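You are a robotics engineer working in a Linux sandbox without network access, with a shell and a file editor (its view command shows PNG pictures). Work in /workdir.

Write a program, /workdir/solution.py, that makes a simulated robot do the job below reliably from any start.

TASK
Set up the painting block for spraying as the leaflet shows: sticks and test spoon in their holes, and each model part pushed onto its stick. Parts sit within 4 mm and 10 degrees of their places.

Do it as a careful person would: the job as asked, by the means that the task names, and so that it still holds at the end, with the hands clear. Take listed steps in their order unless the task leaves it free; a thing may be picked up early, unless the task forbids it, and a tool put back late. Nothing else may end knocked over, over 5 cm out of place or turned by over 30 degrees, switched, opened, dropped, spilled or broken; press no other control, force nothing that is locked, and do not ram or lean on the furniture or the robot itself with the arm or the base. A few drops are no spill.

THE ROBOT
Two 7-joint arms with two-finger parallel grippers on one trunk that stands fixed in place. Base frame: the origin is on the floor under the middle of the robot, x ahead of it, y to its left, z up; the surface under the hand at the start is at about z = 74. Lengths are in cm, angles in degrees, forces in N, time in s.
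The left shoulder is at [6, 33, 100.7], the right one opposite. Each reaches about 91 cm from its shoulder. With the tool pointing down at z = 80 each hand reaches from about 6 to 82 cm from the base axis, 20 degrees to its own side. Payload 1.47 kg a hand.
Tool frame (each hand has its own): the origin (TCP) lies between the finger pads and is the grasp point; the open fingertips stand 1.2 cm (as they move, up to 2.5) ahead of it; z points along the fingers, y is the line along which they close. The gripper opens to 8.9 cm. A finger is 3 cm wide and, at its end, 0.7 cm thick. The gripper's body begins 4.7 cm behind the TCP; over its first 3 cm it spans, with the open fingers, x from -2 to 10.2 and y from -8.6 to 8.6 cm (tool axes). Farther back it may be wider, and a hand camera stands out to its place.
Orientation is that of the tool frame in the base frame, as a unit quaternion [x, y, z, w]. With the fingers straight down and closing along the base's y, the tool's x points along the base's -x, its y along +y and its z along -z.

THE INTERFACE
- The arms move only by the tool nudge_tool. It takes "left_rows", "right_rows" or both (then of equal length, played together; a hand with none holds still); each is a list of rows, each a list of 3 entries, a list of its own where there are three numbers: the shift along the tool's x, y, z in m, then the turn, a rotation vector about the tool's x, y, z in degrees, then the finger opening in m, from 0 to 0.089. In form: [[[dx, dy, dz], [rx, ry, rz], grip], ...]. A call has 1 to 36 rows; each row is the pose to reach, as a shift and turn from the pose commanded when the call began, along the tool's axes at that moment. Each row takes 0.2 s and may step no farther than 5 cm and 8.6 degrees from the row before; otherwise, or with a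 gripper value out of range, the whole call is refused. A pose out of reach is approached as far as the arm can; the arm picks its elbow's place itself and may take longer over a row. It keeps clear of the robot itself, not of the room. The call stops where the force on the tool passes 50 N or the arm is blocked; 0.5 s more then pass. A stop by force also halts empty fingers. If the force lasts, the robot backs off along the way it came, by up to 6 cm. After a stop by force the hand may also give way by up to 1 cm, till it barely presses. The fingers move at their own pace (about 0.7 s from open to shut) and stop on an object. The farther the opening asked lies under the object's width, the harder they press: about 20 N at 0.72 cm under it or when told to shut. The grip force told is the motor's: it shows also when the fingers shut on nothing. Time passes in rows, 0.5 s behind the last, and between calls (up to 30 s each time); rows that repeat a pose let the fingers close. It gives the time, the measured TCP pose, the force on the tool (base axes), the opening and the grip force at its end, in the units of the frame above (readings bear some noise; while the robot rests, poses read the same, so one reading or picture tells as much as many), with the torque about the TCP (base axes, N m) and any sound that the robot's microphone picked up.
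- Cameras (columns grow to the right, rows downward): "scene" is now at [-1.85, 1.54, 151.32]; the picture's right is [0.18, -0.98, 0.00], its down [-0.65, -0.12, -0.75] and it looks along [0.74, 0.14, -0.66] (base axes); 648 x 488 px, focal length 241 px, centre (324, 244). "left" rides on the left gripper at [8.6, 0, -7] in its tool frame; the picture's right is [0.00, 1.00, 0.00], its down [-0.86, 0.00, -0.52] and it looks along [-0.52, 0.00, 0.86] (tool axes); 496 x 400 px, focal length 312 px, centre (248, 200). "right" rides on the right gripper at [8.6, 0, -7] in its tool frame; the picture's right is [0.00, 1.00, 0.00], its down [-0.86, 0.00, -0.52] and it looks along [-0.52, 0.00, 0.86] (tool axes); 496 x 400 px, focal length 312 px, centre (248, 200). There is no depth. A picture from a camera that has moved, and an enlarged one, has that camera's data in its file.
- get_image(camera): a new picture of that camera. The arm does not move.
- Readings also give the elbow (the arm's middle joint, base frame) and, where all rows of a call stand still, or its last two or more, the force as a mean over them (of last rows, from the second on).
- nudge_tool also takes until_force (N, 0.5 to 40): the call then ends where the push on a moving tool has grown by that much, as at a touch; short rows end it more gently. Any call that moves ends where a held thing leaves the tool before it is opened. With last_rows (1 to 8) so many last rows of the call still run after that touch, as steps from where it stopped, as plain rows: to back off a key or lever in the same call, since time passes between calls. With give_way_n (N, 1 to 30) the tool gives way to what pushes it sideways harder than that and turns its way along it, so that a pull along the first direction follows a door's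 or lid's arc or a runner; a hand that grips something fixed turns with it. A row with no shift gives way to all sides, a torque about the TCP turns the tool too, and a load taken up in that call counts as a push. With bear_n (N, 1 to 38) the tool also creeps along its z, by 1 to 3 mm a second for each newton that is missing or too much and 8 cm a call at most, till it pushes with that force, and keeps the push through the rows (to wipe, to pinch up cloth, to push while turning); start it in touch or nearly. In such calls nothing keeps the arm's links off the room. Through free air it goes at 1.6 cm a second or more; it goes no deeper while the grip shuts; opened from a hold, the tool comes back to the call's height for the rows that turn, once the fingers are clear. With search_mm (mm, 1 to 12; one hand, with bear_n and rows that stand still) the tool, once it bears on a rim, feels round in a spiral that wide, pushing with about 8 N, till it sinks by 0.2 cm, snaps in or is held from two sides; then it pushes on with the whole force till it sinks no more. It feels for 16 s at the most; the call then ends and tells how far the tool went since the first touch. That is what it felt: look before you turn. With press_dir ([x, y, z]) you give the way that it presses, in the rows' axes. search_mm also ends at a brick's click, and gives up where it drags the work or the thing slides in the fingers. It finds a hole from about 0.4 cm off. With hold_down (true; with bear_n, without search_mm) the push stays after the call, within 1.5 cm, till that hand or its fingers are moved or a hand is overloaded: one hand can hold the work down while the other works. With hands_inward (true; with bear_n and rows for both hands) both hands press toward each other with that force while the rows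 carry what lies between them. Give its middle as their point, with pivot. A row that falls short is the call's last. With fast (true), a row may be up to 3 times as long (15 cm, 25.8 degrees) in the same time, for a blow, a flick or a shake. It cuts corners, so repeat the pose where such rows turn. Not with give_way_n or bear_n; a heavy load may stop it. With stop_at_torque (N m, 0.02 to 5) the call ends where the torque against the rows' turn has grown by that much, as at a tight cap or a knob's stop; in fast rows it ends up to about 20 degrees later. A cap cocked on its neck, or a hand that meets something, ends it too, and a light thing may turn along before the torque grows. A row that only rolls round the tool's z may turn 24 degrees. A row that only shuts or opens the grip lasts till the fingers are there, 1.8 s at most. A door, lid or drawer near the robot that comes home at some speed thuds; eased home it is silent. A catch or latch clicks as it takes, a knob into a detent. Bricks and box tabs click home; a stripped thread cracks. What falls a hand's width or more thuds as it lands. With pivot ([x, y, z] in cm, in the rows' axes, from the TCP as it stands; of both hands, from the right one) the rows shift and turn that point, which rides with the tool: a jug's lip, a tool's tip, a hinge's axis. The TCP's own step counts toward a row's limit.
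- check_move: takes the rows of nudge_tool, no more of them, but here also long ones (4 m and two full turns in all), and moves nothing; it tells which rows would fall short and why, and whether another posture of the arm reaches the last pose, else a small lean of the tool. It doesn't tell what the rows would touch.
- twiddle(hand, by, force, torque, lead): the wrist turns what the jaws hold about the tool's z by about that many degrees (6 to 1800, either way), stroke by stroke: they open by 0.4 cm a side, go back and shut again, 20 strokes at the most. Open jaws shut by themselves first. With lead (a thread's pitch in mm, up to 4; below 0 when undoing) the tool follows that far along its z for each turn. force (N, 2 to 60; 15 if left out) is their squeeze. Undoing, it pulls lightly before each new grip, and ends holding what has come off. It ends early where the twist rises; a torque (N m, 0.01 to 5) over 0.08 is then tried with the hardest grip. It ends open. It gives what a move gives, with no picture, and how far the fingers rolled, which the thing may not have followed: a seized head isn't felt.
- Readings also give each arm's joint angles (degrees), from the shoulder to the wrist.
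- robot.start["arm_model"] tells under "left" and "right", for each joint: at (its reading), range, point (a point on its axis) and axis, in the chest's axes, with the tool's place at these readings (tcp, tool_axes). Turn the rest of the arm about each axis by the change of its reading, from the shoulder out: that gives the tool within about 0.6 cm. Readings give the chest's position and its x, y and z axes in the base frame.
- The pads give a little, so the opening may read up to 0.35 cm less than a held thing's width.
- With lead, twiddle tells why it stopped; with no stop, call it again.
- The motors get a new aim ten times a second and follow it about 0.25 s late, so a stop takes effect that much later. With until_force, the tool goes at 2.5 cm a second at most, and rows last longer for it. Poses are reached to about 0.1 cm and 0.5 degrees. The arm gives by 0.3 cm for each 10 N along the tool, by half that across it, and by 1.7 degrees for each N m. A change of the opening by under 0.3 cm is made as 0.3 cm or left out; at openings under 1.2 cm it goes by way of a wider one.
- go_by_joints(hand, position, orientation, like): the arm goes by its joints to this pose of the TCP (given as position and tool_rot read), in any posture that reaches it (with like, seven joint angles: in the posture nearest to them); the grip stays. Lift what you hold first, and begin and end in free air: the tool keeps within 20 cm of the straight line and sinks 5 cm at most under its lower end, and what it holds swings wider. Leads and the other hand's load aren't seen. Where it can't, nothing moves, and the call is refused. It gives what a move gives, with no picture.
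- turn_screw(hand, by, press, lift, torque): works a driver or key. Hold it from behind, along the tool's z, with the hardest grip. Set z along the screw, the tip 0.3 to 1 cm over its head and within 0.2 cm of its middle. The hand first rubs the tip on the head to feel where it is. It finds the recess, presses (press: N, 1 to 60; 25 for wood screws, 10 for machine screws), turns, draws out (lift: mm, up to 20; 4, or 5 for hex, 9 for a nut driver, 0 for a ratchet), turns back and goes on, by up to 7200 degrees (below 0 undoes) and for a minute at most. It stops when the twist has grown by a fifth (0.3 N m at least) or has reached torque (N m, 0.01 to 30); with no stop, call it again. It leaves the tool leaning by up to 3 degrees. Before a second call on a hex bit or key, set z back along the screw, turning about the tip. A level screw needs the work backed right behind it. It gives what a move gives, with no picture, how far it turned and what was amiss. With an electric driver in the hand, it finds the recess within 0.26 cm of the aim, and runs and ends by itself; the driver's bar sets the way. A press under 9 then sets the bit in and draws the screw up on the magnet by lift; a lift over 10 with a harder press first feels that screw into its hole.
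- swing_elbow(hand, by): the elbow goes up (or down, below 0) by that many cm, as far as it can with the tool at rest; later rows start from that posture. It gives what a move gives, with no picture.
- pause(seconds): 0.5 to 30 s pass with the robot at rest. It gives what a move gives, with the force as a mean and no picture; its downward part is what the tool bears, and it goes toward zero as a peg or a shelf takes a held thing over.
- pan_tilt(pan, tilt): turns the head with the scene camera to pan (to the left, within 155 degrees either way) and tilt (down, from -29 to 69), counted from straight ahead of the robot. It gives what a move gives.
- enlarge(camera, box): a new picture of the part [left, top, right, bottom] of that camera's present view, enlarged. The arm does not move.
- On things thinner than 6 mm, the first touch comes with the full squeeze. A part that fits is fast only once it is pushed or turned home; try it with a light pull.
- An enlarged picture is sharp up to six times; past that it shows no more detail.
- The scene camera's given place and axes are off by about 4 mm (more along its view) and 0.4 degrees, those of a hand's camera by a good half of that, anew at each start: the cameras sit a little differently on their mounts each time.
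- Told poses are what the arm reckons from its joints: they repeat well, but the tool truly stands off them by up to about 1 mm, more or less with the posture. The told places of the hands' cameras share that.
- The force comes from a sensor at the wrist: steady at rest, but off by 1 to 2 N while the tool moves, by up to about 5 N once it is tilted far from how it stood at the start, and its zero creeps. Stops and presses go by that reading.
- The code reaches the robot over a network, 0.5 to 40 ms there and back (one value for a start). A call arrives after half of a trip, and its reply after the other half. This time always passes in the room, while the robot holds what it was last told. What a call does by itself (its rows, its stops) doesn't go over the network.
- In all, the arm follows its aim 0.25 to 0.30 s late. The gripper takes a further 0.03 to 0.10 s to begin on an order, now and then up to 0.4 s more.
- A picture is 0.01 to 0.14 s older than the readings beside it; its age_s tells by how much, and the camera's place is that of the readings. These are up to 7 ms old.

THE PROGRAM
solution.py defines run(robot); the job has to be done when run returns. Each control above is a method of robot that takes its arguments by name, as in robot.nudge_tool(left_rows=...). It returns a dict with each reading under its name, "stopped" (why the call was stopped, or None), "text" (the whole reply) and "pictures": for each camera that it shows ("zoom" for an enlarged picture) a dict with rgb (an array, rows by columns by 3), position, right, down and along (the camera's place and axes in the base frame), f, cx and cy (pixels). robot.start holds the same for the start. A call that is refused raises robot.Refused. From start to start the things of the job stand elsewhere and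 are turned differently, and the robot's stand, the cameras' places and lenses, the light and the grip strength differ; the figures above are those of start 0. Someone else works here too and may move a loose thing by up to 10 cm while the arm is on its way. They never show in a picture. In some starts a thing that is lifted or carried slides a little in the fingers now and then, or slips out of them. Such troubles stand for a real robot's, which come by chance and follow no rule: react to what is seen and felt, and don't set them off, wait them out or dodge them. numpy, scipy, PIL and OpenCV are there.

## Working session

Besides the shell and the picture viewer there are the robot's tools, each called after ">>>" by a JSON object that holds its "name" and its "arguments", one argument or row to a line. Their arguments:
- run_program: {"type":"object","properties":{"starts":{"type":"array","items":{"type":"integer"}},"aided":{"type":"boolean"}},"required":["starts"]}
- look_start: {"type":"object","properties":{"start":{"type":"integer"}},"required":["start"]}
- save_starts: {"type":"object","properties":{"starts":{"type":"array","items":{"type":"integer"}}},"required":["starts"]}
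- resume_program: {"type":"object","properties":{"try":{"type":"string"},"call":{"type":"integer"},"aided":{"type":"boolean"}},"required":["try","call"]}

Start 0 reads:
time_s: 0.0
left_position: [28.52, 66.1, 100.39]
left_tool_rot: [-0.001, 1.0, 0.0, 0.0]
left_force: [0.0, 0.0, 0.0]
left_wrist_torque: [0.0, 0.0, 0.0]
left_gripper_width: 8.88
left_gripper_force: 0.1
left_joint angles: [-58.0, -14.5, 2.0, 126.0, 0.6, 68.5, 123.8]
left_elbow: [4.9, 31.0, 130.38]
right_position: [38.96, -3.83, 107.13]
right_tool_rot: [-0.001, 1.0, 0.0, 0.0]
right_force: [0.0, 0.0, 0.0]
right_wrist_torque: [0.0, 0.0, 0.0]
right_gripper_width: 8.88
right_gripper_force: 0.0
right_joint angles: [37.7, -7.6, 3.5, 108.1, 0.5, 79.5, -139.0]
right_elbow: [6.8, -31.9, 130.41]
chest position: [-0.0, -0.0, 100.71]
chest axes: [[1.0, 0.0004, 0.0], [-0.0004, 1.0, 0.0], [0.0, 0.0, 1.0]]
head pan, tilt: [10.5, 41.6]
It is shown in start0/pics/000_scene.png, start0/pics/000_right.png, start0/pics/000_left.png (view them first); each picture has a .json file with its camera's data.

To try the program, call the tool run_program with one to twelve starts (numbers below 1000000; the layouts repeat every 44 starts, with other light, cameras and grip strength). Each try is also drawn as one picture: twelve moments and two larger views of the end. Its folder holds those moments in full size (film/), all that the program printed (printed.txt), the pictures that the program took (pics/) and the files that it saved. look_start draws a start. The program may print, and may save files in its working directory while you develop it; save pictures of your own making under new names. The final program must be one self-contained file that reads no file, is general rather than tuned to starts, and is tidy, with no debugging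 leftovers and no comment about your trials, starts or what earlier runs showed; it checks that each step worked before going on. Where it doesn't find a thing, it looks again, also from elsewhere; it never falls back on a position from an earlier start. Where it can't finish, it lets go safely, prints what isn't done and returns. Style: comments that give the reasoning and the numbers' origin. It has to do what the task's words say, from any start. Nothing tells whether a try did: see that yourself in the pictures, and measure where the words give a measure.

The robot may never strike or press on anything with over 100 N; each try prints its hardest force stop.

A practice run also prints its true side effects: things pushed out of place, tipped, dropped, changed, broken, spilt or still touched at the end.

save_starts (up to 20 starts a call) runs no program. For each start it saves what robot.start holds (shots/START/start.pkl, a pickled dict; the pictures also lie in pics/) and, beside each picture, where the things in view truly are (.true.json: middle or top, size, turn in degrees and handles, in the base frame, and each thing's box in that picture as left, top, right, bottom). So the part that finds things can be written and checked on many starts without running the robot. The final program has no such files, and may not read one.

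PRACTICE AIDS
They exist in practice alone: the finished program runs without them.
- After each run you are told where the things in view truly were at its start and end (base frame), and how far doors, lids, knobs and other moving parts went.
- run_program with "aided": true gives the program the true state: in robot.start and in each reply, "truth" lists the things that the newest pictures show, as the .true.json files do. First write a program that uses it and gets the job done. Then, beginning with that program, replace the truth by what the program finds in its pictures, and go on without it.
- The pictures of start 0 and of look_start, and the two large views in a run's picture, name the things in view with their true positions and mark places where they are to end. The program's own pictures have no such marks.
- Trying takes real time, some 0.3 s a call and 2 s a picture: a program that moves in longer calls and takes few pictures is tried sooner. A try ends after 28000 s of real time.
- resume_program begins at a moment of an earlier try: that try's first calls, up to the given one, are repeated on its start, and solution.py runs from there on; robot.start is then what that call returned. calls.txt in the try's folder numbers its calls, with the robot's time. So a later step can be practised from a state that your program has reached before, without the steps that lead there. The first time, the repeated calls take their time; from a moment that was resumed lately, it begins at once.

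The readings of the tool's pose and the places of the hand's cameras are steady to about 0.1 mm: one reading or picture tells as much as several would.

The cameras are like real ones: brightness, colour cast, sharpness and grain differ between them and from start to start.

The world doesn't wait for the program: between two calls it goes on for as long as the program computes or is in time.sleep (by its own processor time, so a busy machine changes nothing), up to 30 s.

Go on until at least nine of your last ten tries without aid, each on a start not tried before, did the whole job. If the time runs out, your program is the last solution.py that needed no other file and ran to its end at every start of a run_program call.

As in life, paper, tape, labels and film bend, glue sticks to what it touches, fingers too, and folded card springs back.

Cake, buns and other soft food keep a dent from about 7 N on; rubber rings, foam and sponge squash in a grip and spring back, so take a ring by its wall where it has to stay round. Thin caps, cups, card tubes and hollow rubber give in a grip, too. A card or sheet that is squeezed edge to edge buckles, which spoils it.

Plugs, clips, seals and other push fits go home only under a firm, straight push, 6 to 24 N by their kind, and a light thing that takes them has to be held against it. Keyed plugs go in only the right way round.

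```bash
cd /workdir; ls -laR . | head -50; for f in start0/pics/*.json; do echo $f; cat $f; echo; done; nproc; free -g; python3 -V
```

```text
.:
total 16
drwxr-xr-x  4 agent agent 4096 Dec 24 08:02 .
drwxr-xr-x 22 root  root  4096 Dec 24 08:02 ..
drwxr-xr-x  2 agent agent 4096 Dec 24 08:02 pics
drwxr-xr-x  3 agent agent 4096 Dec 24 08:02 start0

./pics:
total 8
drwxr-xr-x 2 agent agent 4096 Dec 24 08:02 .
drwxr-xr-x 4 agent agent 4096 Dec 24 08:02 ..

./start0:
total 12
drwxr-xr-x 3 agent agent 4096 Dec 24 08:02 .
drwxr-xr-x 4 agent agent 4096 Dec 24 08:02 ..
drwxr-xr-x 2 agent agent 4096 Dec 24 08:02 pics

./start0/pics:
total 1064
drwxr-xr-x 2 agent agent   4096 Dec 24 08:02 .
drwxr-xr-x 3 agent agent   4096 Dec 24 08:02 ..
-rw-r--r-- 1 agent agent    191 Jan  1  1970 000_left.json
-rw-r--r-- 1 agent agent 287585 Jan  1  1970 000_left.png
-rw-r--r-- 1 agent agent    194 Jan  1  1970 000_right.json
-rw-r--r-- 1 agent agent 289640 Jan  1  1970 000_right.png
-rw-r--r-- 1 agent agent    194 Jan  1  1970 000_scene.json
-rw-r--r-- 1 agent agent 485034 Jan  1  1970 000_scene.png
start0/pics/000_left.json
{"position": [19.95, 66.17, 107.28], "right": [-0.0009, 1.0, -0.0004], "down": [0.8556, 0.0009, 0.5177], "along": [0.5177, 0.0, -0.8556], "f": 312.5, "cx": 248.0, "cy": 200.0, "age_s": 0.031}
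start0/pics/000_right.json
{"position": [30.37, -3.91, 114.05], "right": [-0.0009, 1.0, -0.0003], "down": [0.8559, 0.0009, 0.5172], "along": [0.5172, 0.0002, -0.8559], "f": 312.5, "cx": 248.0, "cy": 200.0, "age_s": 0.038}
start0/pics/000_scene.json
{"position": [-1.85, 1.54, 151.32], "right": [0.1824, -0.9832, 0.0], "down": [-0.6526, -0.1211, -0.748], "along": [0.7354, 0.1364, -0.6637], "f": 241.4, "cx": 324.0, "cy": 244.0, "age_s": 0.031}
2
               total        used        free      shared  buff/cache   available
Mem:               3           0           3           0           0           3
Swap:              0           0           0
Python 3.13.15
```

View /workdir/start0/pics/000_scene.png

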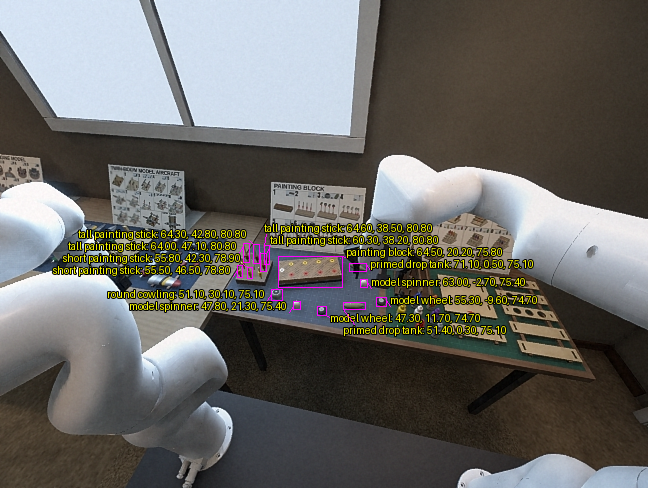

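View /workdir/start0/pics/000_right.png

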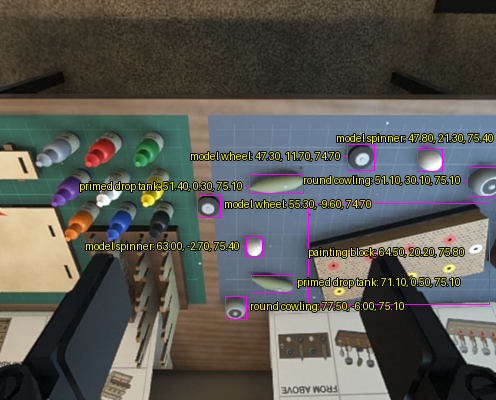

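View /workdir/start0/pics/000_left.png

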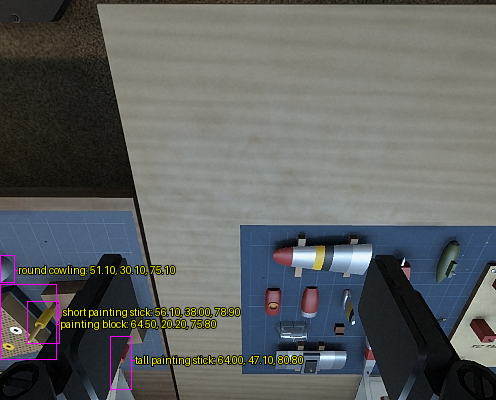

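>>> {"name": "save_starts", "arguments": {
  "starts": [0,1,2,3,4,5,6,7,8,9,10,11,12,13,14,15,16,17,18,19]
}}

```text
shots/0: start.pkl, pics/000_scene.true.json, pics/000_right.true.json, pics/000_left.true.json
shots/1: start.pkl, pics/000_scene.true.json, pics/000_right.true.json, pics/000_left.true.json
shots/2: start.pkl, pics/000_scene.true.json, pics/000_right.true.json, pics/000_left.true.json
shots/3: start.pkl, pics/000_scene.true.json, pics/000_right.true.json, pics/000_left.true.json
shots/4: start.pkl, pics/000_scene.true.json, pics/000_right.true.json, pics/000_left.true.json
shots/5: start.pkl, pics/000_scene.true.json, pics/000_right.true.json, pics/000_left.true.json
shots/6: start.pkl, pics/000_scene.true.json, pics/000_right.true.json, pics/000_left.true.json
shots/7: start.pkl, pics/000_scene.true.json, pics/000_right.true.json, pics/000_left.true.json
shots/8: start.pkl, pics/000_scene.true.json, pics/000_right.true.json, pics/000_left.true.json
shots/9: start.pkl, pics/000_scene.true.json, pics/000_right.true.json, pics/000_left.true.json
shots/10: start.pkl, pics/000_scene.true.json, pics/000_right.true.json, pics/000_left.true.json
shots/11: start.pkl, pics/000_scene.true.json, pics/000_right.true.json, pics/000_left.true.json
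shots/12: start.pkl, pics/000_scene.true.json, pics/000_right.true.json, pics/000_left.true.json
shots/13: start.pkl, pics/000_scene.true.json, pics/000_right.true.json, pics/000_left.true.json
shots/14: start.pkl, pics/000_scene.true.json, pics/000_right.true.json, pics/000_left.true.json
shots/15: start.pkl, pics/000_scene.true.json, pics/000_right.true.json, pics/000_left.true.json
shots/16: start.pkl, pics/000_scene.true.json, pics/000_right.true.json, pics/000_left.true.json
shots/17: start.pkl, pics/000_scene.true.json, pics/000_right.true.json, pics/000_left.true.json
shots/18: start.pkl, pics/000_scene.true.json, pics/000_right.true.json, pics/000_left.true.json
shots/19: start.pkl, pics/000_scene.true.json, pics/000_right.true.json, pics/000_left.true.json
```

>>> {"name": "look_start", "arguments": {
  "start": 1
}}

```text
time_s: 0.0
left_position: [45.76, 24.42, 99.23]
left_tool_rot: [0.0, 1.0, 0.0, 0.0]
left_force: [0.0, 0.0, 0.0]
left_wrist_torque: [0.0, 0.0, 0.0]
left_gripper_width: 8.87
left_gripper_force: 0.1
left_joint angles: [79.5, -27.1, -58.0, 125.3, -24.0, 71.5, -147.5]
left_elbow: [8.41, 44.5, 128.01]
right_position: [42.47, -18.38, 102.02]
right_tool_rot: [-0.001, 1.0, 0.0, 0.0]
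right_force: [0.0, 0.0, 0.0]
right_wrist_torque: [0.0, 0.0, 0.0]
right_gripper_width: 8.87
right_gripper_force: 0.1
right_joint angles: [81.6, -27.7, -49.7, 124.1, -21.5, 75.6, -139.2]
right_elbow: [8.41, -44.09, 128.18]
chest position: [-0.0, -0.01, 100.68]
chest axes: [[1.0, 0.0004, 0.0], [-0.0004, 1.0, 0.0], [0.0, 0.0, 1.0]]
head pan, tilt: [20.5, 50.7]
pictures: runs/002_start1/pics/000_scene.png, runs/002_start1/pics/000_right.png, runs/002_start1/pics/000_left.png
```

```bash
cd /workdir; ls shots/0 shots/0/pics; cat shots/0/pics/000_scene.true.json; echo; python3 -c "
import pickle
d=pickle.load(open('shots/0/start.pkl','rb'))
for k,v in d.items():
    if k=='pictures':
        for c,p in v.items(): print(c,{a:(b if a!='rgb' else b.shape) for a,b in p.items()})
    else: print(k,v)
"
```

```text
shots/0:
pics
start.pkl

shots/0/pics:
000_left.json
000_left.png
000_left.true.json
000_right.json
000_right.png
000_right.true.json
000_scene.json
000_scene.png
000_scene.true.json
{"time_s": 0.0, "things": [{"name": "painting block", "centre": [64.5, 20.2, 75.8], "size": [25.8, 11.4, 3.6], "yaw": 107.0, "tilt": 0, "foot_top_z": [74.0, 77.6], "box": [278, 256, 342, 287]}, {"name": "short painting stick", "centre": [55.5, 46.5, 78.8], "size": [1.3, 1.3, 8.5], "yaw": -86.0, "tilt": 2, "foot_top_z": [74.6, 83.1], "box": [237, 265, 242, 277]}, {"name": "model wheel", "centre": [55.3, -9.6, 74.7], "size": [3.4, 3.4, 1.5], "yaw": 68.0, "tilt": 0, "foot_top_z": [74.0, 75.5], "box": [376, 297, 386, 306]}, {"name": "short painting stick", "centre": [55.8, 42.3, 78.9], "size": [1.3, 1.3, 8.5], "yaw": -86.0, "tilt": 2, "foot_top_z": [74.6, 83.1], "box": [247, 267, 252, 278]}, {"name": "model spinner", "centre": [47.8, 21.3, 75.4], "size": [2.6, 2.6, 2.8], "yaw": 28.0, "tilt": 0,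 "foot_top_z": [74.0, 76.8], "box": [293, 301, 300, 309]}, {"name": "short painting stick", "centre": [56.1, 38.0, 78.9], "size": [1.3, 1.3, 8.5], "yaw": -86.0, "tilt": 2, "foot_top_z": [74.6, 83.1]}, {"name": "model wheel", "centre": [47.3, 11.7, 74.7], "size": [3.4, 3.4, 1.5], "yaw": 152.0, "tilt": 0, "foot_top_z": [74.0, 75.5], "box": [317, 306, 326, 315]}, {"name": "model spinner", "centre": [63.0, -2.7, 75.4], "size": [2.6, 2.6, 2.8], "yaw": -75.0, "tilt": 0, "foot_top_z": [74.0, 76.8], "box": [360, 279, 367, 287]}, {"name": "tall painting stick", "centre": [60.3, 38.2, 80.8], "size": [1.3, 1.3, 12.5], "yaw": -86.0, "tilt": 2, "foot_top_z": [74.6, 87.1], "box": [260, 253, 266, 271]}, {"name": "primed drop tank", "centre": [51.4, 0.3, 75.1], "size": [7.8, 2.3, 2.2], "yaw": -80.0, "tilt": 0, "foot_top_z": [74.0, 76.2], "box": [343, 302, 365, 309]}, {"name": "tall painting stick", "centre": [64.0, 47.1, 80.8], "size": [1.3, 1.3, 12.5], "yaw": -86.0, "tilt": 2, "foot_top_z": [74.6, 87.1], "box": [243, 243, 249, 262]}, {"name": "round cowling", "centre": [51.1, 30.1, 75.1], "size": [3.9, 3.9, 2.3], "yaw": 172.0, "tilt": 0, "foot_top_z": [74.0, 76.3], "box": [271, 289, 282, 300]}, {"name": "tall painting stick", "centre": [64.3, 42.8, 80.8], "size": [1.3, 1.3, 12.5], "yaw": -86.0, "tilt": 2, "foot_top_z": [74.6, 87.1], "box": [253, 244, 259, 263]}, {"name": "primed drop tank", "centre": [71.1, 0.5, 75.1], "size": [7.8, 2.3, 2.2], "yaw": -107.0, "tilt": 0, "foot_top_z": [74.0, 76.2], "box": [349, 263, 366, 271]}, {"name": "tall painting stick", "centre": [64.6, 38.5, 80.8], "size": [1.3, 1.3, 12.5], "yaw": -86.0, "tilt": 2, "foot_top_z": [74.6, 87.1], "box": [264, 245, 269, 264]}, {"name": "round cowling", "centre": [77.5, -6.0, 75.1], "size": [3.9, 3.9, 2.3], "yaw": 0.0,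 "tilt": 0, "foot_top_z": [74.0, 76.3]}]}
stopped None
text time_s: 0.0
left_position: [28.52, 66.1, 100.39]
left_tool_rot: [-0.001, 1.0, 0.0, 0.0]
left_force: [0.0, 0.0, 0.0]
left_wrist_torque: [0.0, 0.0, 0.0]
left_gripper_width: 8.88
left_gripper_force: 0.1
left_joint angles: [-58.0, -14.5, 2.0, 126.0, 0.6, 68.5, 123.8]
left_elbow: [4.9, 31.0, 130.38]
right_position: [38.96, -3.83, 107.13]
right_tool_rot: [-0.001, 1.0, 0.0, 0.0]
right_force: [0.0, 0.0, 0.0]
right_wrist_torque: [0.0, 0.0, 0.0]
right_gripper_width: 8.88
right_gripper_force: 0.0
right_joint angles: [37.7, -7.6, 3.5, 108.1, 0.5, 79.5, -139.0]
right_elbow: [6.8, -31.9, 130.41]
chest position: [-0.0, -0.0, 100.71]
chest axes: [[1.0, 0.0004, 0.0], [-0.0004, 1.0, 0.0], [0.0, 0.0, 1.0]]
head pan, tilt: [10.5, 41.6]
time_s 0.0
left_position [28.52, 66.1, 100.39]
left_tool_rot [-0.001, 1.0, 0.0, 0.0]
left_force [0.0, 0.0, 0.0]
left_wrist_torque [0.0, 0.0, 0.0]
left_gripper_width 8.88
left_gripper_force 0.1
left_joint angles [-58.0, -14.5, 2.0, 126.0, 0.6, 68.5, 123.8]
left_elbow [4.9, 31.0, 130.38]
right_position [38.96, -3.83, 107.13]
right_tool_rot [-0.001, 1.0, 0.0, 0.0]
right_force [0.0, 0.0, 0.0]
right_wrist_torque [0.0, 0.0, 0.0]
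right_gripper_width 8.88
right_gripper_force 0.0
right_joint angles [37.7, -7.6, 3.5, 108.1, 0.5, 79.5, -139.0]
right_elbow [6.8, -31.9, 130.41]
chest position [-0.0, -0.0, 100.71]
chest axes [[1.0, 0.0004, 0.0], [-0.0004, 1.0, 0.0], [0.0, 0.0, 1.0]]
head pan, tilt [10.5, 41.6]
scene {'position': array([ -1.85,   1.54, 151.32]), 'right': array([ 0.1824, -0.9832,  0.    ]), 'down': array([-0.6526, -0.1211, -0.748 ]), 'along': array([ 0.7354,  0.1364, -0.6637]), 'f': 241.4, 'cx': 324.0, 'cy': 244.0, 'age_s': 0.031, 'rgb': (488, 648, 3)}
right {'position': array([ 30.37,  -3.91, 114.05]), 'right': array([-9.e-04,  1.e+00, -3.e-04]), 'down': array([0.8559, 0.0009, 0.5172]), 'along': array([ 5.172e-01,  2.000e-04, -8.559e-01]), 'f': 312.5, 'cx': 248.0, 'cy': 200.0, 'age_s': 0.038, 'rgb': (400, 496, 3)}
left {'position': array([ 19.95,  66.17, 107.28]), 'right': array([-9.e-04,  1.e+00, -4.e-04]), 'down': array([0.8556, 0.0009, 0.5177]), 'along': array([ 0.5177,  0.    , -0.8556]), 'f': 312.5, 'cx': 248.0, 'cy': 200.0, 'age_s': 0.031, 'rgb': (400, 496, 3)}
arm_model {'left': {'at': [-57.97, -14.51, 2.02, 125.98, 0.57, 68.54, 123.82], 'range': [[-175.0, 175.0], [-116.0, 118.0], [-175.0, 175.0], [-3.0, 181.0], [-175.0, 175.0], [-95.0, 178.0], [-175.0, 175.0]], 'point': [[6.0, 33.0, 0.0], [6.0, 33.0, 0.0], [2.11, 26.77, 28.36], [4.96, 30.98, 29.68], [24.32, 59.79, 24.35], [24.32, 59.79, 24.35], [28.54, 66.11, 14.65]], 'axis': [[0.0, 0.0, -1.0], [-0.8478, 0.5303, 0.0], [0.1329, 0.2125, -0.9681], [-0.8292, 0.5588, 0.0088], [-0.5174, -0.7735, 0.3661], [-0.8313, 0.5558, -0.0005], [-0.0003, 0.0005, 1.0]], 'slides': [False, False, False, False, False, False, False], 'tcp': [28.55, 66.1, -0.33], 'tool_axes': [[-1.0, -0.0009, -0.0003], [-0.0009, 1.0, -0.0005], [0.0003, -0.0005, -1.0]]},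 'right': {'at': [37.71, -7.64, 3.49, 108.12, 0.48, 79.53, -138.97], 'range': [[-175.0, 175.0], [-116.0, 118.0], [-175.0, 175.0], [-3.0, 181.0], [-175.0, 175.0], [-95.0, 178.0], [-175.0, 175.0]], 'point': [[6.0, -33.0, 0.0], [6.0, -33.0, 0.0], [2.92, -35.38, 29.04], [6.83, -31.95, 29.74], [33.24, -8.84, 31.12], [33.24, -8.84, 31.12], [38.96, -3.85, 21.41]], 'axis': [[0.0, 0.0, 1.0], [-0.6117, 0.7911, 0.0], [-0.1051, -0.0813, 0.9911], [-0.6583, 0.7527, -0.0081], [0.7411, 0.6462, -0.1822], [-0.6572, 0.7537, 0.0002], [-0.0005, -0.0002, -1.0]], 'slides': [False, False, False, False, False, False, False], 'tcp': [38.95, -3.85, 6.43], 'tool_axes': [[-1.0, -0.0009, 0.0005], [-0.0009, 1.0, -0.0002], [-0.0005, -0.0002, -1.0]]}}
```

View /workdir/runs/002_start1/pics/000_scene.png

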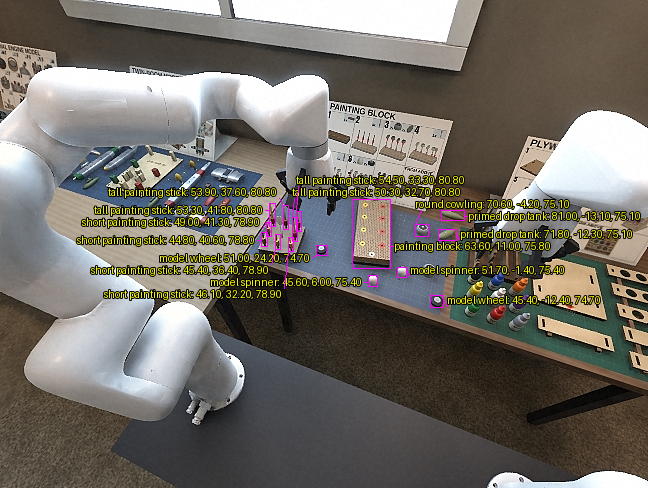

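View /workdir/runs/002_start1/pics/000_left.png

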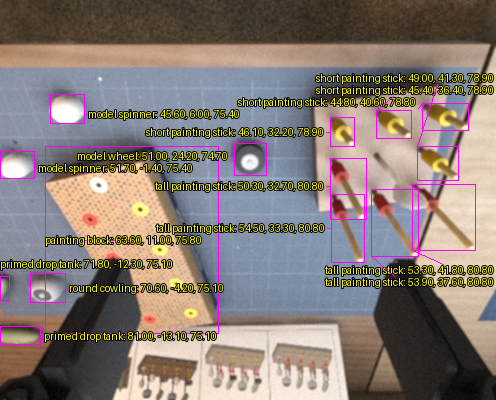

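```bash
cd /workdir; mkdir -p dev; cat > dev/mont.py <<'E'
import sys
from PIL import Image, ImageDraw
def mont(files,out,cols=3,scale=1.0,crop=None):
    ims=[Image.open(f).convert('RGB') for f in files]
    if crop: ims=[i.crop(crop) for i in ims]
    ims=[i.resize((int(i.width*scale),int(i.height*scale)),Image.LANCZOS) for i in ims]
    w=max(i.width for i in ims);h=max(i.height for i in ims)
    rows=(len(ims)+cols-1)//cols
    M=Image.new('RGB',(w*cols,h*rows))
    d=ImageDraw.Draw(M)
    for k,i in enumerate(ims):
        M.paste(i,((k%cols)*w,(k//cols)*h)); d.text(((k%cols)*w+3,(k//cols)*h+3),files[k][-40:],fill=(0,255,0))
    M.save(out)
if __name__=='__main__':
    mont(sys.argv[4:],sys.argv[1],int(sys.argv[2]),float(sys.argv[3]))
E
python3 dev/mont.py /tmp/m.png 3 1 shots/{2,3,4,5,6,7,8,9,10}/pics/000_scene.png
python3 - <<'E'
import json,glob
for s in range(20):
    th={}
    for c in ['scene','left','right']:
        for t in json.load(open(f'/workdir/shots/{s}/pics/000_{c}.true.json'))['things']:
            th[(t['name'],tuple(t.get('centre',t.get('top'))))]=t
    print('---',s,len(th))
    if s<4:
      for k in sorted(th): print({a:b for a,b in th[k].items() if a!='box'})
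    else:
      print([(k[0].split()[-1] if 'stick' not in k[0] else k[0].split()[0],k[1][:2],th[k]['yaw']) for k in sorted(th)])
E
```

```text
--- 0 16
{'name': 'model spinner', 'centre': [47.8, 21.3, 75.4], 'size': [2.6, 2.6, 2.8], 'yaw': 28.0, 'tilt': 0, 'foot_top_z': [74.0, 76.8]}
{'name': 'model spinner', 'centre': [63.0, -2.7, 75.4], 'size': [2.6, 2.6, 2.8], 'yaw': -75.0, 'tilt': 0, 'foot_top_z': [74.0, 76.8]}
{'name': 'model wheel', 'centre': [47.3, 11.7, 74.7], 'size': [3.4, 3.4, 1.5], 'yaw': 152.0, 'tilt': 0, 'foot_top_z': [74.0, 75.5]}
{'name': 'model wheel', 'centre': [55.3, -9.6, 74.7], 'size': [3.4, 3.4, 1.5], 'yaw': 68.0, 'tilt': 0, 'foot_top_z': [74.0, 75.5]}
{'name': 'painting block', 'centre': [64.5, 20.2, 75.8], 'size': [25.8, 11.4, 3.6], 'yaw': 107.0, 'tilt': 0, 'foot_top_z': [74.0, 77.6]}
{'name': 'primed drop tank', 'centre': [51.4, 0.3, 75.1], 'size': [7.8, 2.3, 2.2], 'yaw': -80.0, 'tilt': 0, 'foot_top_z': [74.0, 76.2]}
{'name': 'primed drop tank', 'centre': [71.1, 0.5, 75.1], 'size': [7.8, 2.3, 2.2], 'yaw': -107.0, 'tilt': 0, 'foot_top_z': [74.0, 76.2]}
{'name': 'round cowling', 'centre': [51.1, 30.1, 75.1], 'size': [3.9, 3.9, 2.3], 'yaw': 172.0, 'tilt': 0, 'foot_top_z': [74.0, 76.3]}
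{'name': 'round cowling', 'centre': [77.5, -6.0, 75.1], 'size': [3.9, 3.9, 2.3], 'yaw': 0.0, 'tilt': 0, 'foot_top_z': [74.0, 76.3]}
{'name': 'short painting stick', 'centre': [55.5, 46.5, 78.8], 'size': [1.3, 1.3, 8.5], 'yaw': -86.0, 'tilt': 2, 'foot_top_z': [74.6, 83.1]}
{'name': 'short painting stick', 'centre': [55.8, 42.3, 78.9], 'size': [1.3, 1.3, 8.5], 'yaw': -86.0, 'tilt': 2, 'foot_top_z': [74.6, 83.1]}
{'name': 'short painting stick', 'centre': [56.1, 38.0, 78.9], 'size': [1.3, 1.3, 8.5], 'yaw': -86.0, 'tilt': 2, 'foot_top_z': [74.6, 83.1]}
{'name': 'tall painting stick', 'centre': [60.3, 38.2, 80.8], 'size': [1.3, 1.3, 12.5], 'yaw': -86.0, 'tilt': 2, 'foot_top_z': [74.6, 87.1]}
{'name': 'tall painting stick', 'centre': [64.0, 47.1, 80.8], 'size': [1.3, 1.3, 12.5], 'yaw': -86.0, 'tilt': 2, 'foot_top_z': [74.6, 87.1]}
{'name': 'tall painting stick', 'centre': [64.3, 42.8, 80.8], 'size': [1.3, 1.3, 12.5], 'yaw': -86.0, 'tilt': 2, 'foot_top_z': [74.6, 87.1]}
{'name': 'tall painting stick', 'centre': [64.6, 38.5, 80.8], 'size': [1.3, 1.3, 12.5], 'yaw': -86.0, 'tilt': 2, 'foot_top_z': [74.6, 87.1]}
--- 1 16
{'name': 'model spinner', 'centre': [45.6, 6.0, 75.4], 'size': [2.6, 2.6, 2.8], 'yaw': -84.0, 'tilt': 0, 'foot_top_z': [74.0, 76.8]}
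{'name': 'model spinner', 'centre': [51.7, -1.4, 75.4], 'size': [2.6, 2.6, 2.8], 'yaw': 141.0, 'tilt': 0, 'foot_top_z': [74.0, 76.8]}
{'name': 'model wheel', 'centre': [45.4, -12.4, 74.7], 'size': [3.4, 3.4, 1.5], 'yaw': -25.0, 'tilt': 0, 'foot_top_z': [74.0, 75.5]}
{'name': 'model wheel', 'centre': [51.0, 24.2, 74.7], 'size': [3.4, 3.4, 1.5], 'yaw': 49.0, 'tilt': 0, 'foot_top_z': [74.0, 75.5]}
{'name': 'painting block', 'centre': [63.6, 11.0, 75.8], 'size': [25.8, 11.4, 3.6], 'yaw': -167.0, 'tilt': 0, 'foot_top_z': [74.0, 77.6]}
{'name': 'primed drop tank', 'centre': [71.8, -12.3, 75.1], 'size': [7.8, 2.3, 2.2], 'yaw': -41.0, 'tilt': 0, 'foot_top_z': [74.0, 76.2]}
{'name': 'primed drop tank', 'centre': [81.0, -13.1, 75.1], 'size': [7.8, 2.3, 2.2], 'yaw': -95.0, 'tilt': 0, 'foot_top_z': [74.0, 76.2]}
{'name': 'round cowling', 'centre': [70.6, -4.2, 75.1], 'size': [3.9, 3.9, 2.3], 'yaw': 52.0, 'tilt': 0, 'foot_top_z': [74.0, 76.3]}
{'name': 'short painting stick', 'centre': [44.8, 40.6, 78.8], 'size': [1.3, 1.3, 8.5], 'yaw': -81.0, 'tilt': 2, 'foot_top_z': [74.6, 83.1]}
{'name': 'short painting stick', 'centre': [45.4, 36.4, 78.9], 'size': [1.3, 1.3, 8.5], 'yaw': -81.0, 'tilt': 2, 'foot_top_z': [74.6, 83.1]}
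{'name': 'short painting stick', 'centre': [46.1, 32.2, 78.9], 'size': [1.3, 1.3, 8.5], 'yaw': -81.0, 'tilt': 2, 'foot_top_z': [74.6, 83.1]}
{'name': 'short painting stick', 'centre': [49.0, 41.3, 78.9], 'size': [1.3, 1.3, 8.5], 'yaw': -81.0, 'tilt': 2, 'foot_top_z': [74.6, 83.1]}
{'name': 'tall painting stick', 'centre': [50.3, 32.7, 80.8], 'size': [1.3, 1.3, 12.5], 'yaw': -81.0, 'tilt': 2, 'foot_top_z': [74.6, 87.1]}
{'name': 'tall painting stick', 'centre': [53.3, 41.8, 80.8], 'size': [1.3, 1.3, 12.5], 'yaw': -81.0, 'tilt': 2, 'foot_top_z': [74.6, 87.1]}
{'name': 'tall painting stick', 'centre': [53.9, 37.6, 80.8], 'size': [1.3, 1.3, 12.5], 'yaw': -81.0, 'tilt': 2, 'foot_top_z': [74.6, 87.1]}
{'name': 'tall painting stick', 'centre': [54.5, 33.3, 80.8], 'size': [1.3, 1.3, 12.5], 'yaw': -81.0, 'tilt': 2, 'foot_top_z': [74.6, 87.1]}
--- 2 16
{'name': 'model spinner', 'centre': [42.1, 20.6, 75.4], 'size': [2.6, 2.6, 2.8], 'yaw': -165.0, 'tilt': 0, 'foot_top_z': [74.0, 76.8]}
{'name': 'model spinner', 'centre': [47.4, 22.3, 75.4], 'size': [2.6, 2.6, 2.8], 'yaw': -150.0, 'tilt': 0, 'foot_top_z': [74.0, 76.8]}
{'name': 'model wheel', 'centre': [39.9, -9.2, 74.7], 'size': [3.4, 3.4, 1.5], 'yaw': 89.0, 'tilt': 0, 'foot_top_z': [74.0, 75.5]}
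{'name': 'model wheel', 'centre': [69.7, 16.9, 74.7], 'size': [3.4, 3.4, 1.5], 'yaw': -144.0, 'tilt': 0, 'foot_top_z': [74.0, 75.5]}
{'name': 'painting block', 'centre': [58.8, 21.0, 75.8], 'size': [25.8, 11.4, 3.6], 'yaw': -90.0, 'tilt': 0, 'foot_top_z': [74.0, 77.6]}
{'name': 'primed drop tank', 'centre': [51.9, 2.2, 75.1], 'size': [7.8, 2.3, 2.2], 'yaw': -80.0, 'tilt': 0, 'foot_top_z': [74.0, 76.2]}
{'name': 'primed drop tank', 'centre': [62.9, -2.1, 75.1], 'size': [7.8, 2.3, 2.2], 'yaw': 66.0, 'tilt': 0, 'foot_top_z': [74.0, 76.2]}
{'name': 'round cowling', 'centre': [55.6, -6.3, 75.1], 'size': [3.9, 3.9, 2.3], 'yaw': 120.0, 'tilt': 0, 'foot_top_z': [74.0, 76.3]}
{'name': 'short painting stick', 'centre': [51.0, 38.0, 78.9], 'size': [1.3, 1.3, 8.5], 'yaw': -95.0, 'tilt': 2, 'foot_top_z': [74.6, 83.1]}
{'name': 'short painting stick', 'centre': [51.3, 42.3, 78.9], 'size': [1.3, 1.3, 8.5], 'yaw': -95.0, 'tilt': 2, 'foot_top_z': [74.6, 83.1]}
{'name': 'short painting stick', 'centre': [51.7, 46.5, 78.8], 'size': [1.3, 1.3, 8.5], 'yaw': -95.0, 'tilt': 2, 'foot_top_z': [74.6, 83.1]}
{'name': 'short painting stick', 'centre': [56.0, 46.2, 78.9], 'size': [1.3, 1.3, 8.5], 'yaw': -95.0, 'tilt': 2, 'foot_top_z': [74.6, 83.1]}
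{'name': 'tall painting stick', 'centre': [55.2, 37.5, 80.8], 'size': [1.3, 1.3, 12.5], 'yaw': -95.0, 'tilt': 2, 'foot_top_z': [74.6, 87.1]}
{'name': 'tall painting stick', 'centre': [59.5, 37.1, 80.8], 'size': [1.3, 1.3, 12.5], 'yaw': -95.0, 'tilt': 2, 'foot_top_z': [74.6, 87.1]}
{'name': 'tall painting stick', 'centre': [59.8, 41.4, 80.8], 'size': [1.3, 1.3, 12.5], 'yaw': -95.0, 'tilt': 2, 'foot_top_z': [74.6, 87.1]}
{'name': 'tall painting stick', 'centre': [60.2, 45.7, 80.8], 'size': [1.3, 1.3, 12.5], 'yaw': -95.0, 'tilt': 2, 'foot_top_z': [74.6, 87.1]}
--- 3 16
{'name': 'model spinner', 'centre': [47.1, -10.2, 75.4], 'size': [2.6, 2.6, 2.8], 'yaw': 153.0, 'tilt': 0, 'foot_top_z': [74.0, 76.8]}
{'name': 'model spinner', 'centre': [73.3, 12.0, 75.4], 'size': [2.6, 2.6, 2.8], 'yaw': -100.0, 'tilt': 0, 'foot_top_z': [74.0, 76.8]}
{'name': 'model wheel', 'centre': [45.4, 18.2, 74.7], 'size': [3.4, 3.4, 1.5], 'yaw': -59.0, 'tilt': 0, 'foot_top_z': [74.0, 75.5]}
{'name': 'model wheel', 'centre': [52.4, 16.8, 74.7], 'size': [3.4, 3.4, 1.5], 'yaw': 164.0, 'tilt': 0, 'foot_top_z': [74.0, 75.5]}
{'name': 'painting block', 'centre': [63.4, 17.7, 75.8], 'size': [25.8, 11.4, 3.6], 'yaw': -90.0, 'tilt': 0, 'foot_top_z': [74.0, 77.6]}
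{'name': 'primed drop tank', 'centre': [48.4, 1.6, 75.1], 'size': [7.8, 2.3, 2.2], 'yaw': -76.0, 'tilt': 0, 'foot_top_z': [74.0, 76.2]}
{'name': 'primed drop tank', 'centre': [78.0, -12.6, 75.1], 'size': [7.8, 2.3, 2.2], 'yaw': -28.0, 'tilt': 0, 'foot_top_z': [74.0, 76.2]}
{'name': 'round cowling', 'centre': [49.8, 10.9, 75.1], 'size': [3.9, 3.9, 2.3], 'yaw': 88.0, 'tilt': 0, 'foot_top_z': [74.0, 76.3]}
{'name': 'short painting stick', 'centre': [55.4, 33.9, 78.9], 'size': [1.3, 1.3, 8.5], 'yaw': -90.0, 'tilt': 2, 'foot_top_z': [74.6, 83.1]}
{'name': 'short painting stick', 'centre': [55.4, 38.2, 78.9], 'size': [1.3, 1.3, 8.5], 'yaw': -90.0, 'tilt': 2, 'foot_top_z': [74.6, 83.1]}
{'name': 'short painting stick', 'centre': [55.4, 42.4, 78.8], 'size': [1.3, 1.3, 8.5], 'yaw': -90.0, 'tilt': 2, 'foot_top_z': [74.6, 83.1]}
{'name': 'short painting stick', 'centre': [59.7, 42.5, 78.9], 'size': [1.3, 1.3, 8.5], 'yaw': -90.0, 'tilt': 2, 'foot_top_z': [74.6, 83.1]}
{'name': 'tall painting stick', 'centre': [59.6, 33.8, 80.8], 'size': [1.3, 1.3, 12.5], 'yaw': -90.0, 'tilt': 2, 'foot_top_z': [74.6, 87.1]}
{'name': 'tall painting stick', 'centre': [63.9, 33.8, 80.8], 'size': [1.3, 1.3, 12.5], 'yaw': -90.0, 'tilt': 2, 'foot_top_z': [74.6, 87.1]}
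{'name': 'tall painting stick', 'centre': [63.9, 38.1, 80.8], 'size': [1.3, 1.3, 12.5], 'yaw': -90.0, 'tilt': 2, 'foot_top_z': [74.6, 87.1]}
{'name': 'tall painting stick', 'centre': [63.9, 42.4, 80.8], 'size': [1.3, 1.3, 12.5], 'yaw': -90.0, 'tilt': 2, 'foot_top_z': [74.6, 87.1]}
--- 4 16
[('spinner', (47.4, -4.8), -126.0), ('spinner', (54.2, -18.6), 9.0), ('wheel', (59.3, -13.9), 98.0), ('wheel', (66.4, -0.4), -90.0), ('block', (53.4, 15.5), -1.0), ('tank', (58.7, 1.0), 132.0), ('tank', (70.1, -13.7), 112.0), ('cowling', (72.9, 8.8), 157.0), ('short', (60.7, 33.8), -87.0), ('short', (60.9, 29.6), -87.0), ('short', (61.1, 25.3), -87.0), ('short', (65.0, 34.1), -87.0), ('tall', (65.4, 25.4), -87.0), ('tall', (69.2, 34.2), -87.0), ('tall', (69.4, 29.9), -87.0), ('tall', (69.7, 25.6), -87.0)]
--- 5 16
[('spinner', (54.1, 15.8), -18.0), ('spinner', (58.2, -0.7), 41.0), ('wheel', (52.8, 6.7), -125.0), ('wheel', (62.1, 10.3), 158.0), ('block', (75.0, 19.9), -87.0), ('tank', (72.5, 0.2), 20.0), ('tank', (79.7, -5.3), 177.0), ('cowling', (64.0, 4.0), -73.0), ('short', (56.0, 42.2), -88.0), ('short', (56.2, 38.0), -88.0), ('short', (56.3, 33.7), -88.0), ('short', (60.3, 42.4), -88.0), ('tall', (60.6, 33.7), -88.0), ('tall', (64.6, 42.5), -88.0), ('tall', (64.7, 38.2), -88.0), ('tall', (64.9, 33.9), -88.0)]
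--- 6 16
[('spinner', (52.2, 8.5), -64.0), ('spinner', (54.2, 17.1), -31.0), ('wheel', (48.3, -22.7), 95.0), ('wheel', (64.8, -14.4), -56.0), ('block', (67.6, 4.0), -81.0), ('tank', (52.1, -12.6), -42.0), ('tank', (90.2, -23.1), -17.0), ('cowling', (51.6, 0.1), 39.0), ('short', (49.2, 23.1), -91.0), ('short', (49.3, 27.4), -91.0), ('short', (49.3, 31.6), -91.0), ('short', (53.6, 31.6), -91.0), ('tall', (53.5, 22.9), -91.0), ('tall', (57.8, 22.9), -91.0), ('tall', (57.8, 27.2), -91.0), ('tall', (57.9, 31.5), -91.0)]
--- 7 16
[('spinner', (37.0, 23.2), -46.0), ('spinner', (62.1, -2.3), 64.0), ('wheel', (37.4, -0.3), -129.0), ('wheel', (49.2, -0.1), -35.0), ('block', (53.8, 21.0), -90.0), ('tank', (38.9, 7.2), 41.0), ('tank', (62.0, 8.4), 89.0), ('cowling', (42.6, 15.2), 136.0), ('short', (34.5, 38.1), -92.0), ('short', (34.7, 42.4), -92.0), ('short', (34.9, 46.6), -92.0), ('short', (39.2, 46.5), -92.0), ('tall', (38.8, 37.8), -92.0), ('tall', (43.1, 37.6), -92.0), ('tall', (43.2, 41.9), -92.0), ('tall', (43.4, 46.2), -92.0)]
--- 8 16
[('spinner', (46.1, 26.0), -167.0), ('spinner', (53.3, 20.9), 165.0), ('wheel', (42.7, 5.7), 17.0), ('wheel', (62.7, -17.3), -37.0), ('block', (70.6, 1.5), 93.0), ('tank', (51.9, -2.2), 123.0), ('tank', (82.3, -22.7), 137.0), ('cowling', (57.0, 13.0), -106.0), ('short', (58.8, 22.1), -102.0), ('short', (59.6, 26.3), -102.0), ('short', (60.5, 30.5), -102.0), ('short', (64.7, 29.6), -102.0), ('tall', (62.9, 21.1), -102.0), ('tall', (67.1, 20.2), -102.0), ('tall', (68.0, 24.5), -102.0), ('tall', (68.9, 28.7), -102.0)]
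--- 9 16
[('spinner', (43.3, -1.8), 6.0), ('spinner', (47.0, 20.0), 148.0), ('wheel', (44.5, 10.0), 135.0), ('wheel', (51.3, -6.3), -93.0), ('block', (64.4, 6.6), 178.0), ('tank', (60.1, 18.5), -162.0), ('tank', (62.8, -10.9), 178.0), ('cowling', (71.8, 20.9), -161.0), ('short', (48.8, 34.3), -83.0), ('short', (49.3, 30.1), -83.0), ('short', (49.8, 25.8), -83.0), ('short', (53.1, 34.9), -83.0), ('tall', (54.1, 26.2), -83.0), ('tall', (57.3, 35.3), -83.0), ('tall', (57.8, 31.0), -83.0), ('tall', (58.3, 26.7), -83.0)]
--- 10 16
[('spinner', (53.1, 2.7), -89.0), ('spinner', (68.0, -17.0), -88.0), ('wheel', (51.2, -12.7), 5.0), ('wheel', (54.6, -2.8), -56.0), ('block', (68.5, 0.6), -85.0), ('tank', (78.7, -22.3), -149.0), ('tank', (80.8, -7.3), 80.0), ('cowling', (60.3, -21.5), -35.0), ('short', (59.2, 19.4), -91.0), ('short', (59.3, 23.7), -91.0), ('short', (59.3, 28.0), -91.0), ('short', (63.6, 28.0), -91.0), ('tall', (63.5, 19.3), -91.0), ('tall', (67.8, 19.2), -91.0), ('tall', (67.8, 23.5), -91.0), ('tall', (67.9, 27.8), -91.0)]
--- 11 16
[('spinner', (73.7, -10.3), -173.0), ('spinner', (84.9, -7.4), -83.0), ('wheel', (54.9, 24.1), 110.0), ('wheel', (73.0, -4.0), -127.0), ('block', (73.2, 17.8), -25.0), ('tank', (56.5, -7.0), -60.0), ('tank', (83.2, 0.1), -136.0), ('cowling', (61.8, -15.7), -54.0), ('short', (66.6, 33.7), -100.0), ('short', (67.4, 37.9), -100.0), ('short', (68.1, 42.1), -100.0), ('short', (72.4, 41.4), -100.0), ('tall', (70.8, 32.9), -100.0), ('tall', (75.0, 32.1), -100.0), ('tall', (75.8, 36.3), -100.0), ('tall', (76.6, 40.6), -100.0)]
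--- 12 16
[('spinner', (46.3, -10.2), -94.0), ('spinner', (71.9, -3.3), -105.0), ('wheel', (41.5, 5.6), -95.0), ('wheel', (76.3, -12.7), -20.0), ('block', (55.3, 11.6), 66.0), ('tank', (54.1, -9.6), 69.0), ('tank', (66.4, -12.0), 23.0), ('cowling', (49.1, -20.5), 167.0), ('short', (54.4, 37.6), -89.0), ('short', (54.5, 33.3), -89.0), ('short', (54.6, 29.0), -89.0), ('short', (58.7, 37.7), -89.0), ('tall', (58.8, 29.0), -89.0), ('tall', (62.9, 37.7), -89.0), ('tall', (63.0, 33.4), -89.0), ('tall', (63.1, 29.1), -89.0)]
--- 13 16
[('spinner', (45.0, -3.0), 95.0), ('spinner', (62.8, -5.6), -171.0), ('wheel', (48.0, 10.1), 121.0), ('wheel', (74.0, -19.4), 14.0), ('block', (65.2, 10.9), -88.0), ('tank', (59.3, -14.0), -59.0), ('tank', (73.1, -9.1), 86.0), ('cowling', (44.5, -14.6), 100.0), ('short', (52.6, 35.9), -88.0), ('short', (52.8, 31.7), -88.0), ('short', (52.9, 27.4), -88.0), ('short', (56.9, 36.1), -88.0), ('tall', (57.2, 27.4), -88.0), ('tall', (61.2, 36.2), -88.0), ('tall', (61.3, 31.9), -88.0), ('tall', (61.5, 27.6), -88.0)]
--- 14 16
[('spinner', (41.2, 18.8), -111.0), ('spinner', (44.8, 9.3), 54.0), ('wheel', (39.9, -10.6), 116.0), ('wheel', (42.9, 39.5), -137.0), ('block', (58.8, 21.0), -90.0), ('tank', (46.3, -3.4), 92.0), ('tank', (55.6, -1.0), 123.0), ('cowling', (45.5, 29.7), -31.0), ('short', (58.3, 45.8), -80.0), ('short', (59.0, 41.6), -80.0), ('short', (59.7, 37.4), -80.0), ('short', (62.5, 46.6), -80.0), ('tall', (64.0, 38.0), -80.0), ('tall', (66.7, 47.2), -80.0), ('tall', (67.4, 43.0), -80.0), ('tall', (68.2, 38.8), -80.0)]
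--- 15 16
[('spinner', (51.0, 16.2), 29.0), ('spinner', (57.4, -7.4), -164.0), ('wheel', (59.8, 23.3), -39.0), ('wheel', (80.0, -9.2), -52.0), ('block', (69.8, 9.9), -90.0), ('tank', (66.6, -9.3), -94.0), ('tank', (89.1, -19.7), -28.0), ('cowling', (52.8, 2.3), 63.0), ('short', (59.0, 29.4), -93.0), ('short', (59.2, 33.7), -93.0), ('short', (59.4, 37.9), -93.0), ('short', (63.7, 37.8), -93.0), ('tall', (63.2, 29.1), -93.0), ('tall', (67.5, 28.9), -93.0), ('tall', (67.7, 33.2), -93.0), ('tall', (67.9, 37.5), -93.0)]
--- 16 16
[('spinner', (47.8, -5.8), -33.0), ('spinner', (62.9, -10.5), -16.0), ('wheel', (49.2, -17.3), 82.0), ('wheel', (56.4, -0.6), 21.0), ('block', (68.1, 17.7), -176.0), ('tank', (55.5, -7.1), 153.0), ('tank', (73.4, -1.3), -41.0), ('cowling', (59.8, 6.3), -103.0), ('short', (61.8, 36.3), -89.0), ('short', (61.9, 27.8), -89.0), ('short', (61.9, 32.1), -89.0), ('short', (66.1, 36.4), -89.0), ('tall', (66.2, 27.7), -89.0), ('tall', (70.3, 36.4), -89.0), ('tall', (70.4, 32.1), -89.0), ('tall', (70.5, 27.8), -89.0)]
--- 17 16
[('spinner', (52.8, -7.8), -6.0), ('spinner', (57.2, -1.0), 116.0), ('wheel', (38.9, -8.9), 28.0), ('wheel', (40.8, 0.6), 139.0), ('block', (53.9, 24.0), 18.0), ('tank', (54.8, 10.9), -15.0), ('tank', (64.6, -1.1), -68.0), ('cowling', (49.3, 3.0), -125.0), ('cowling', (68.4, -10.5), 13.0), ('short', (55.5, 38.7), -92.0), ('short', (55.7, 43.0), -92.0), ('short', (55.8, 47.2), -92.0), ('short', (60.1, 47.1), -92.0), ('tall', (59.8, 38.4), -92.0), ('tall', (64.2, 42.6), -92.0), ('tall', (64.3, 46.9), -92.0)]
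--- 18 16
[('spinner', (52.9, -17.3), 115.0), ('spinner', (70.9, -5.0), -83.0), ('wheel', (65.8, -9.3), 177.0), ('wheel', (72.5, -17.5), 137.0), ('block', (61.2, 12.1), 5.0), ('tank', (51.5, -1.4), -133.0), ('tank', (63.9, -0.8), 112.0), ('cowling', (43.2, 11.1), 83.0), ('short', (59.6, 31.1), -83.0), ('short', (60.1, 26.9), -83.0), ('short', (60.6, 22.6), -83.0), ('short', (63.9, 31.6), -83.0), ('tall', (64.9, 23.0), -83.0), ('tall', (68.1, 32.0), -83.0), ('tall', (68.6, 27.8), -83.0), ('tall', (69.1, 23.5), -83.0)]
--- 19 16
[('spinner', (45.9, -8.4), 173.0), ('spinner', (75.3, 16.2), 76.0), ('wheel', (44.9, 17.3), 135.0), ('wheel', (61.3, -18.0), -176.0), ('block', (61.0, 7.3), -101.0), ('tank', (68.5, -16.6), 82.0), ('tank', (74.1, 0.2), -54.0), ('cowling', (46.4, 1.6), -107.0), ('short', (50.9, 28.5), -90.0), ('short', (50.9, 32.8), -90.0), ('short', (51.0, 37.1), -90.0), ('short', (55.3, 37.1), -90.0), ('tall', (55.2, 28.4), -90.0), ('tall', (59.5, 28.4), -90.0), ('tall', (59.5, 32.7), -90.0), ('tall', (59.5, 37.0), -90.0)]
```

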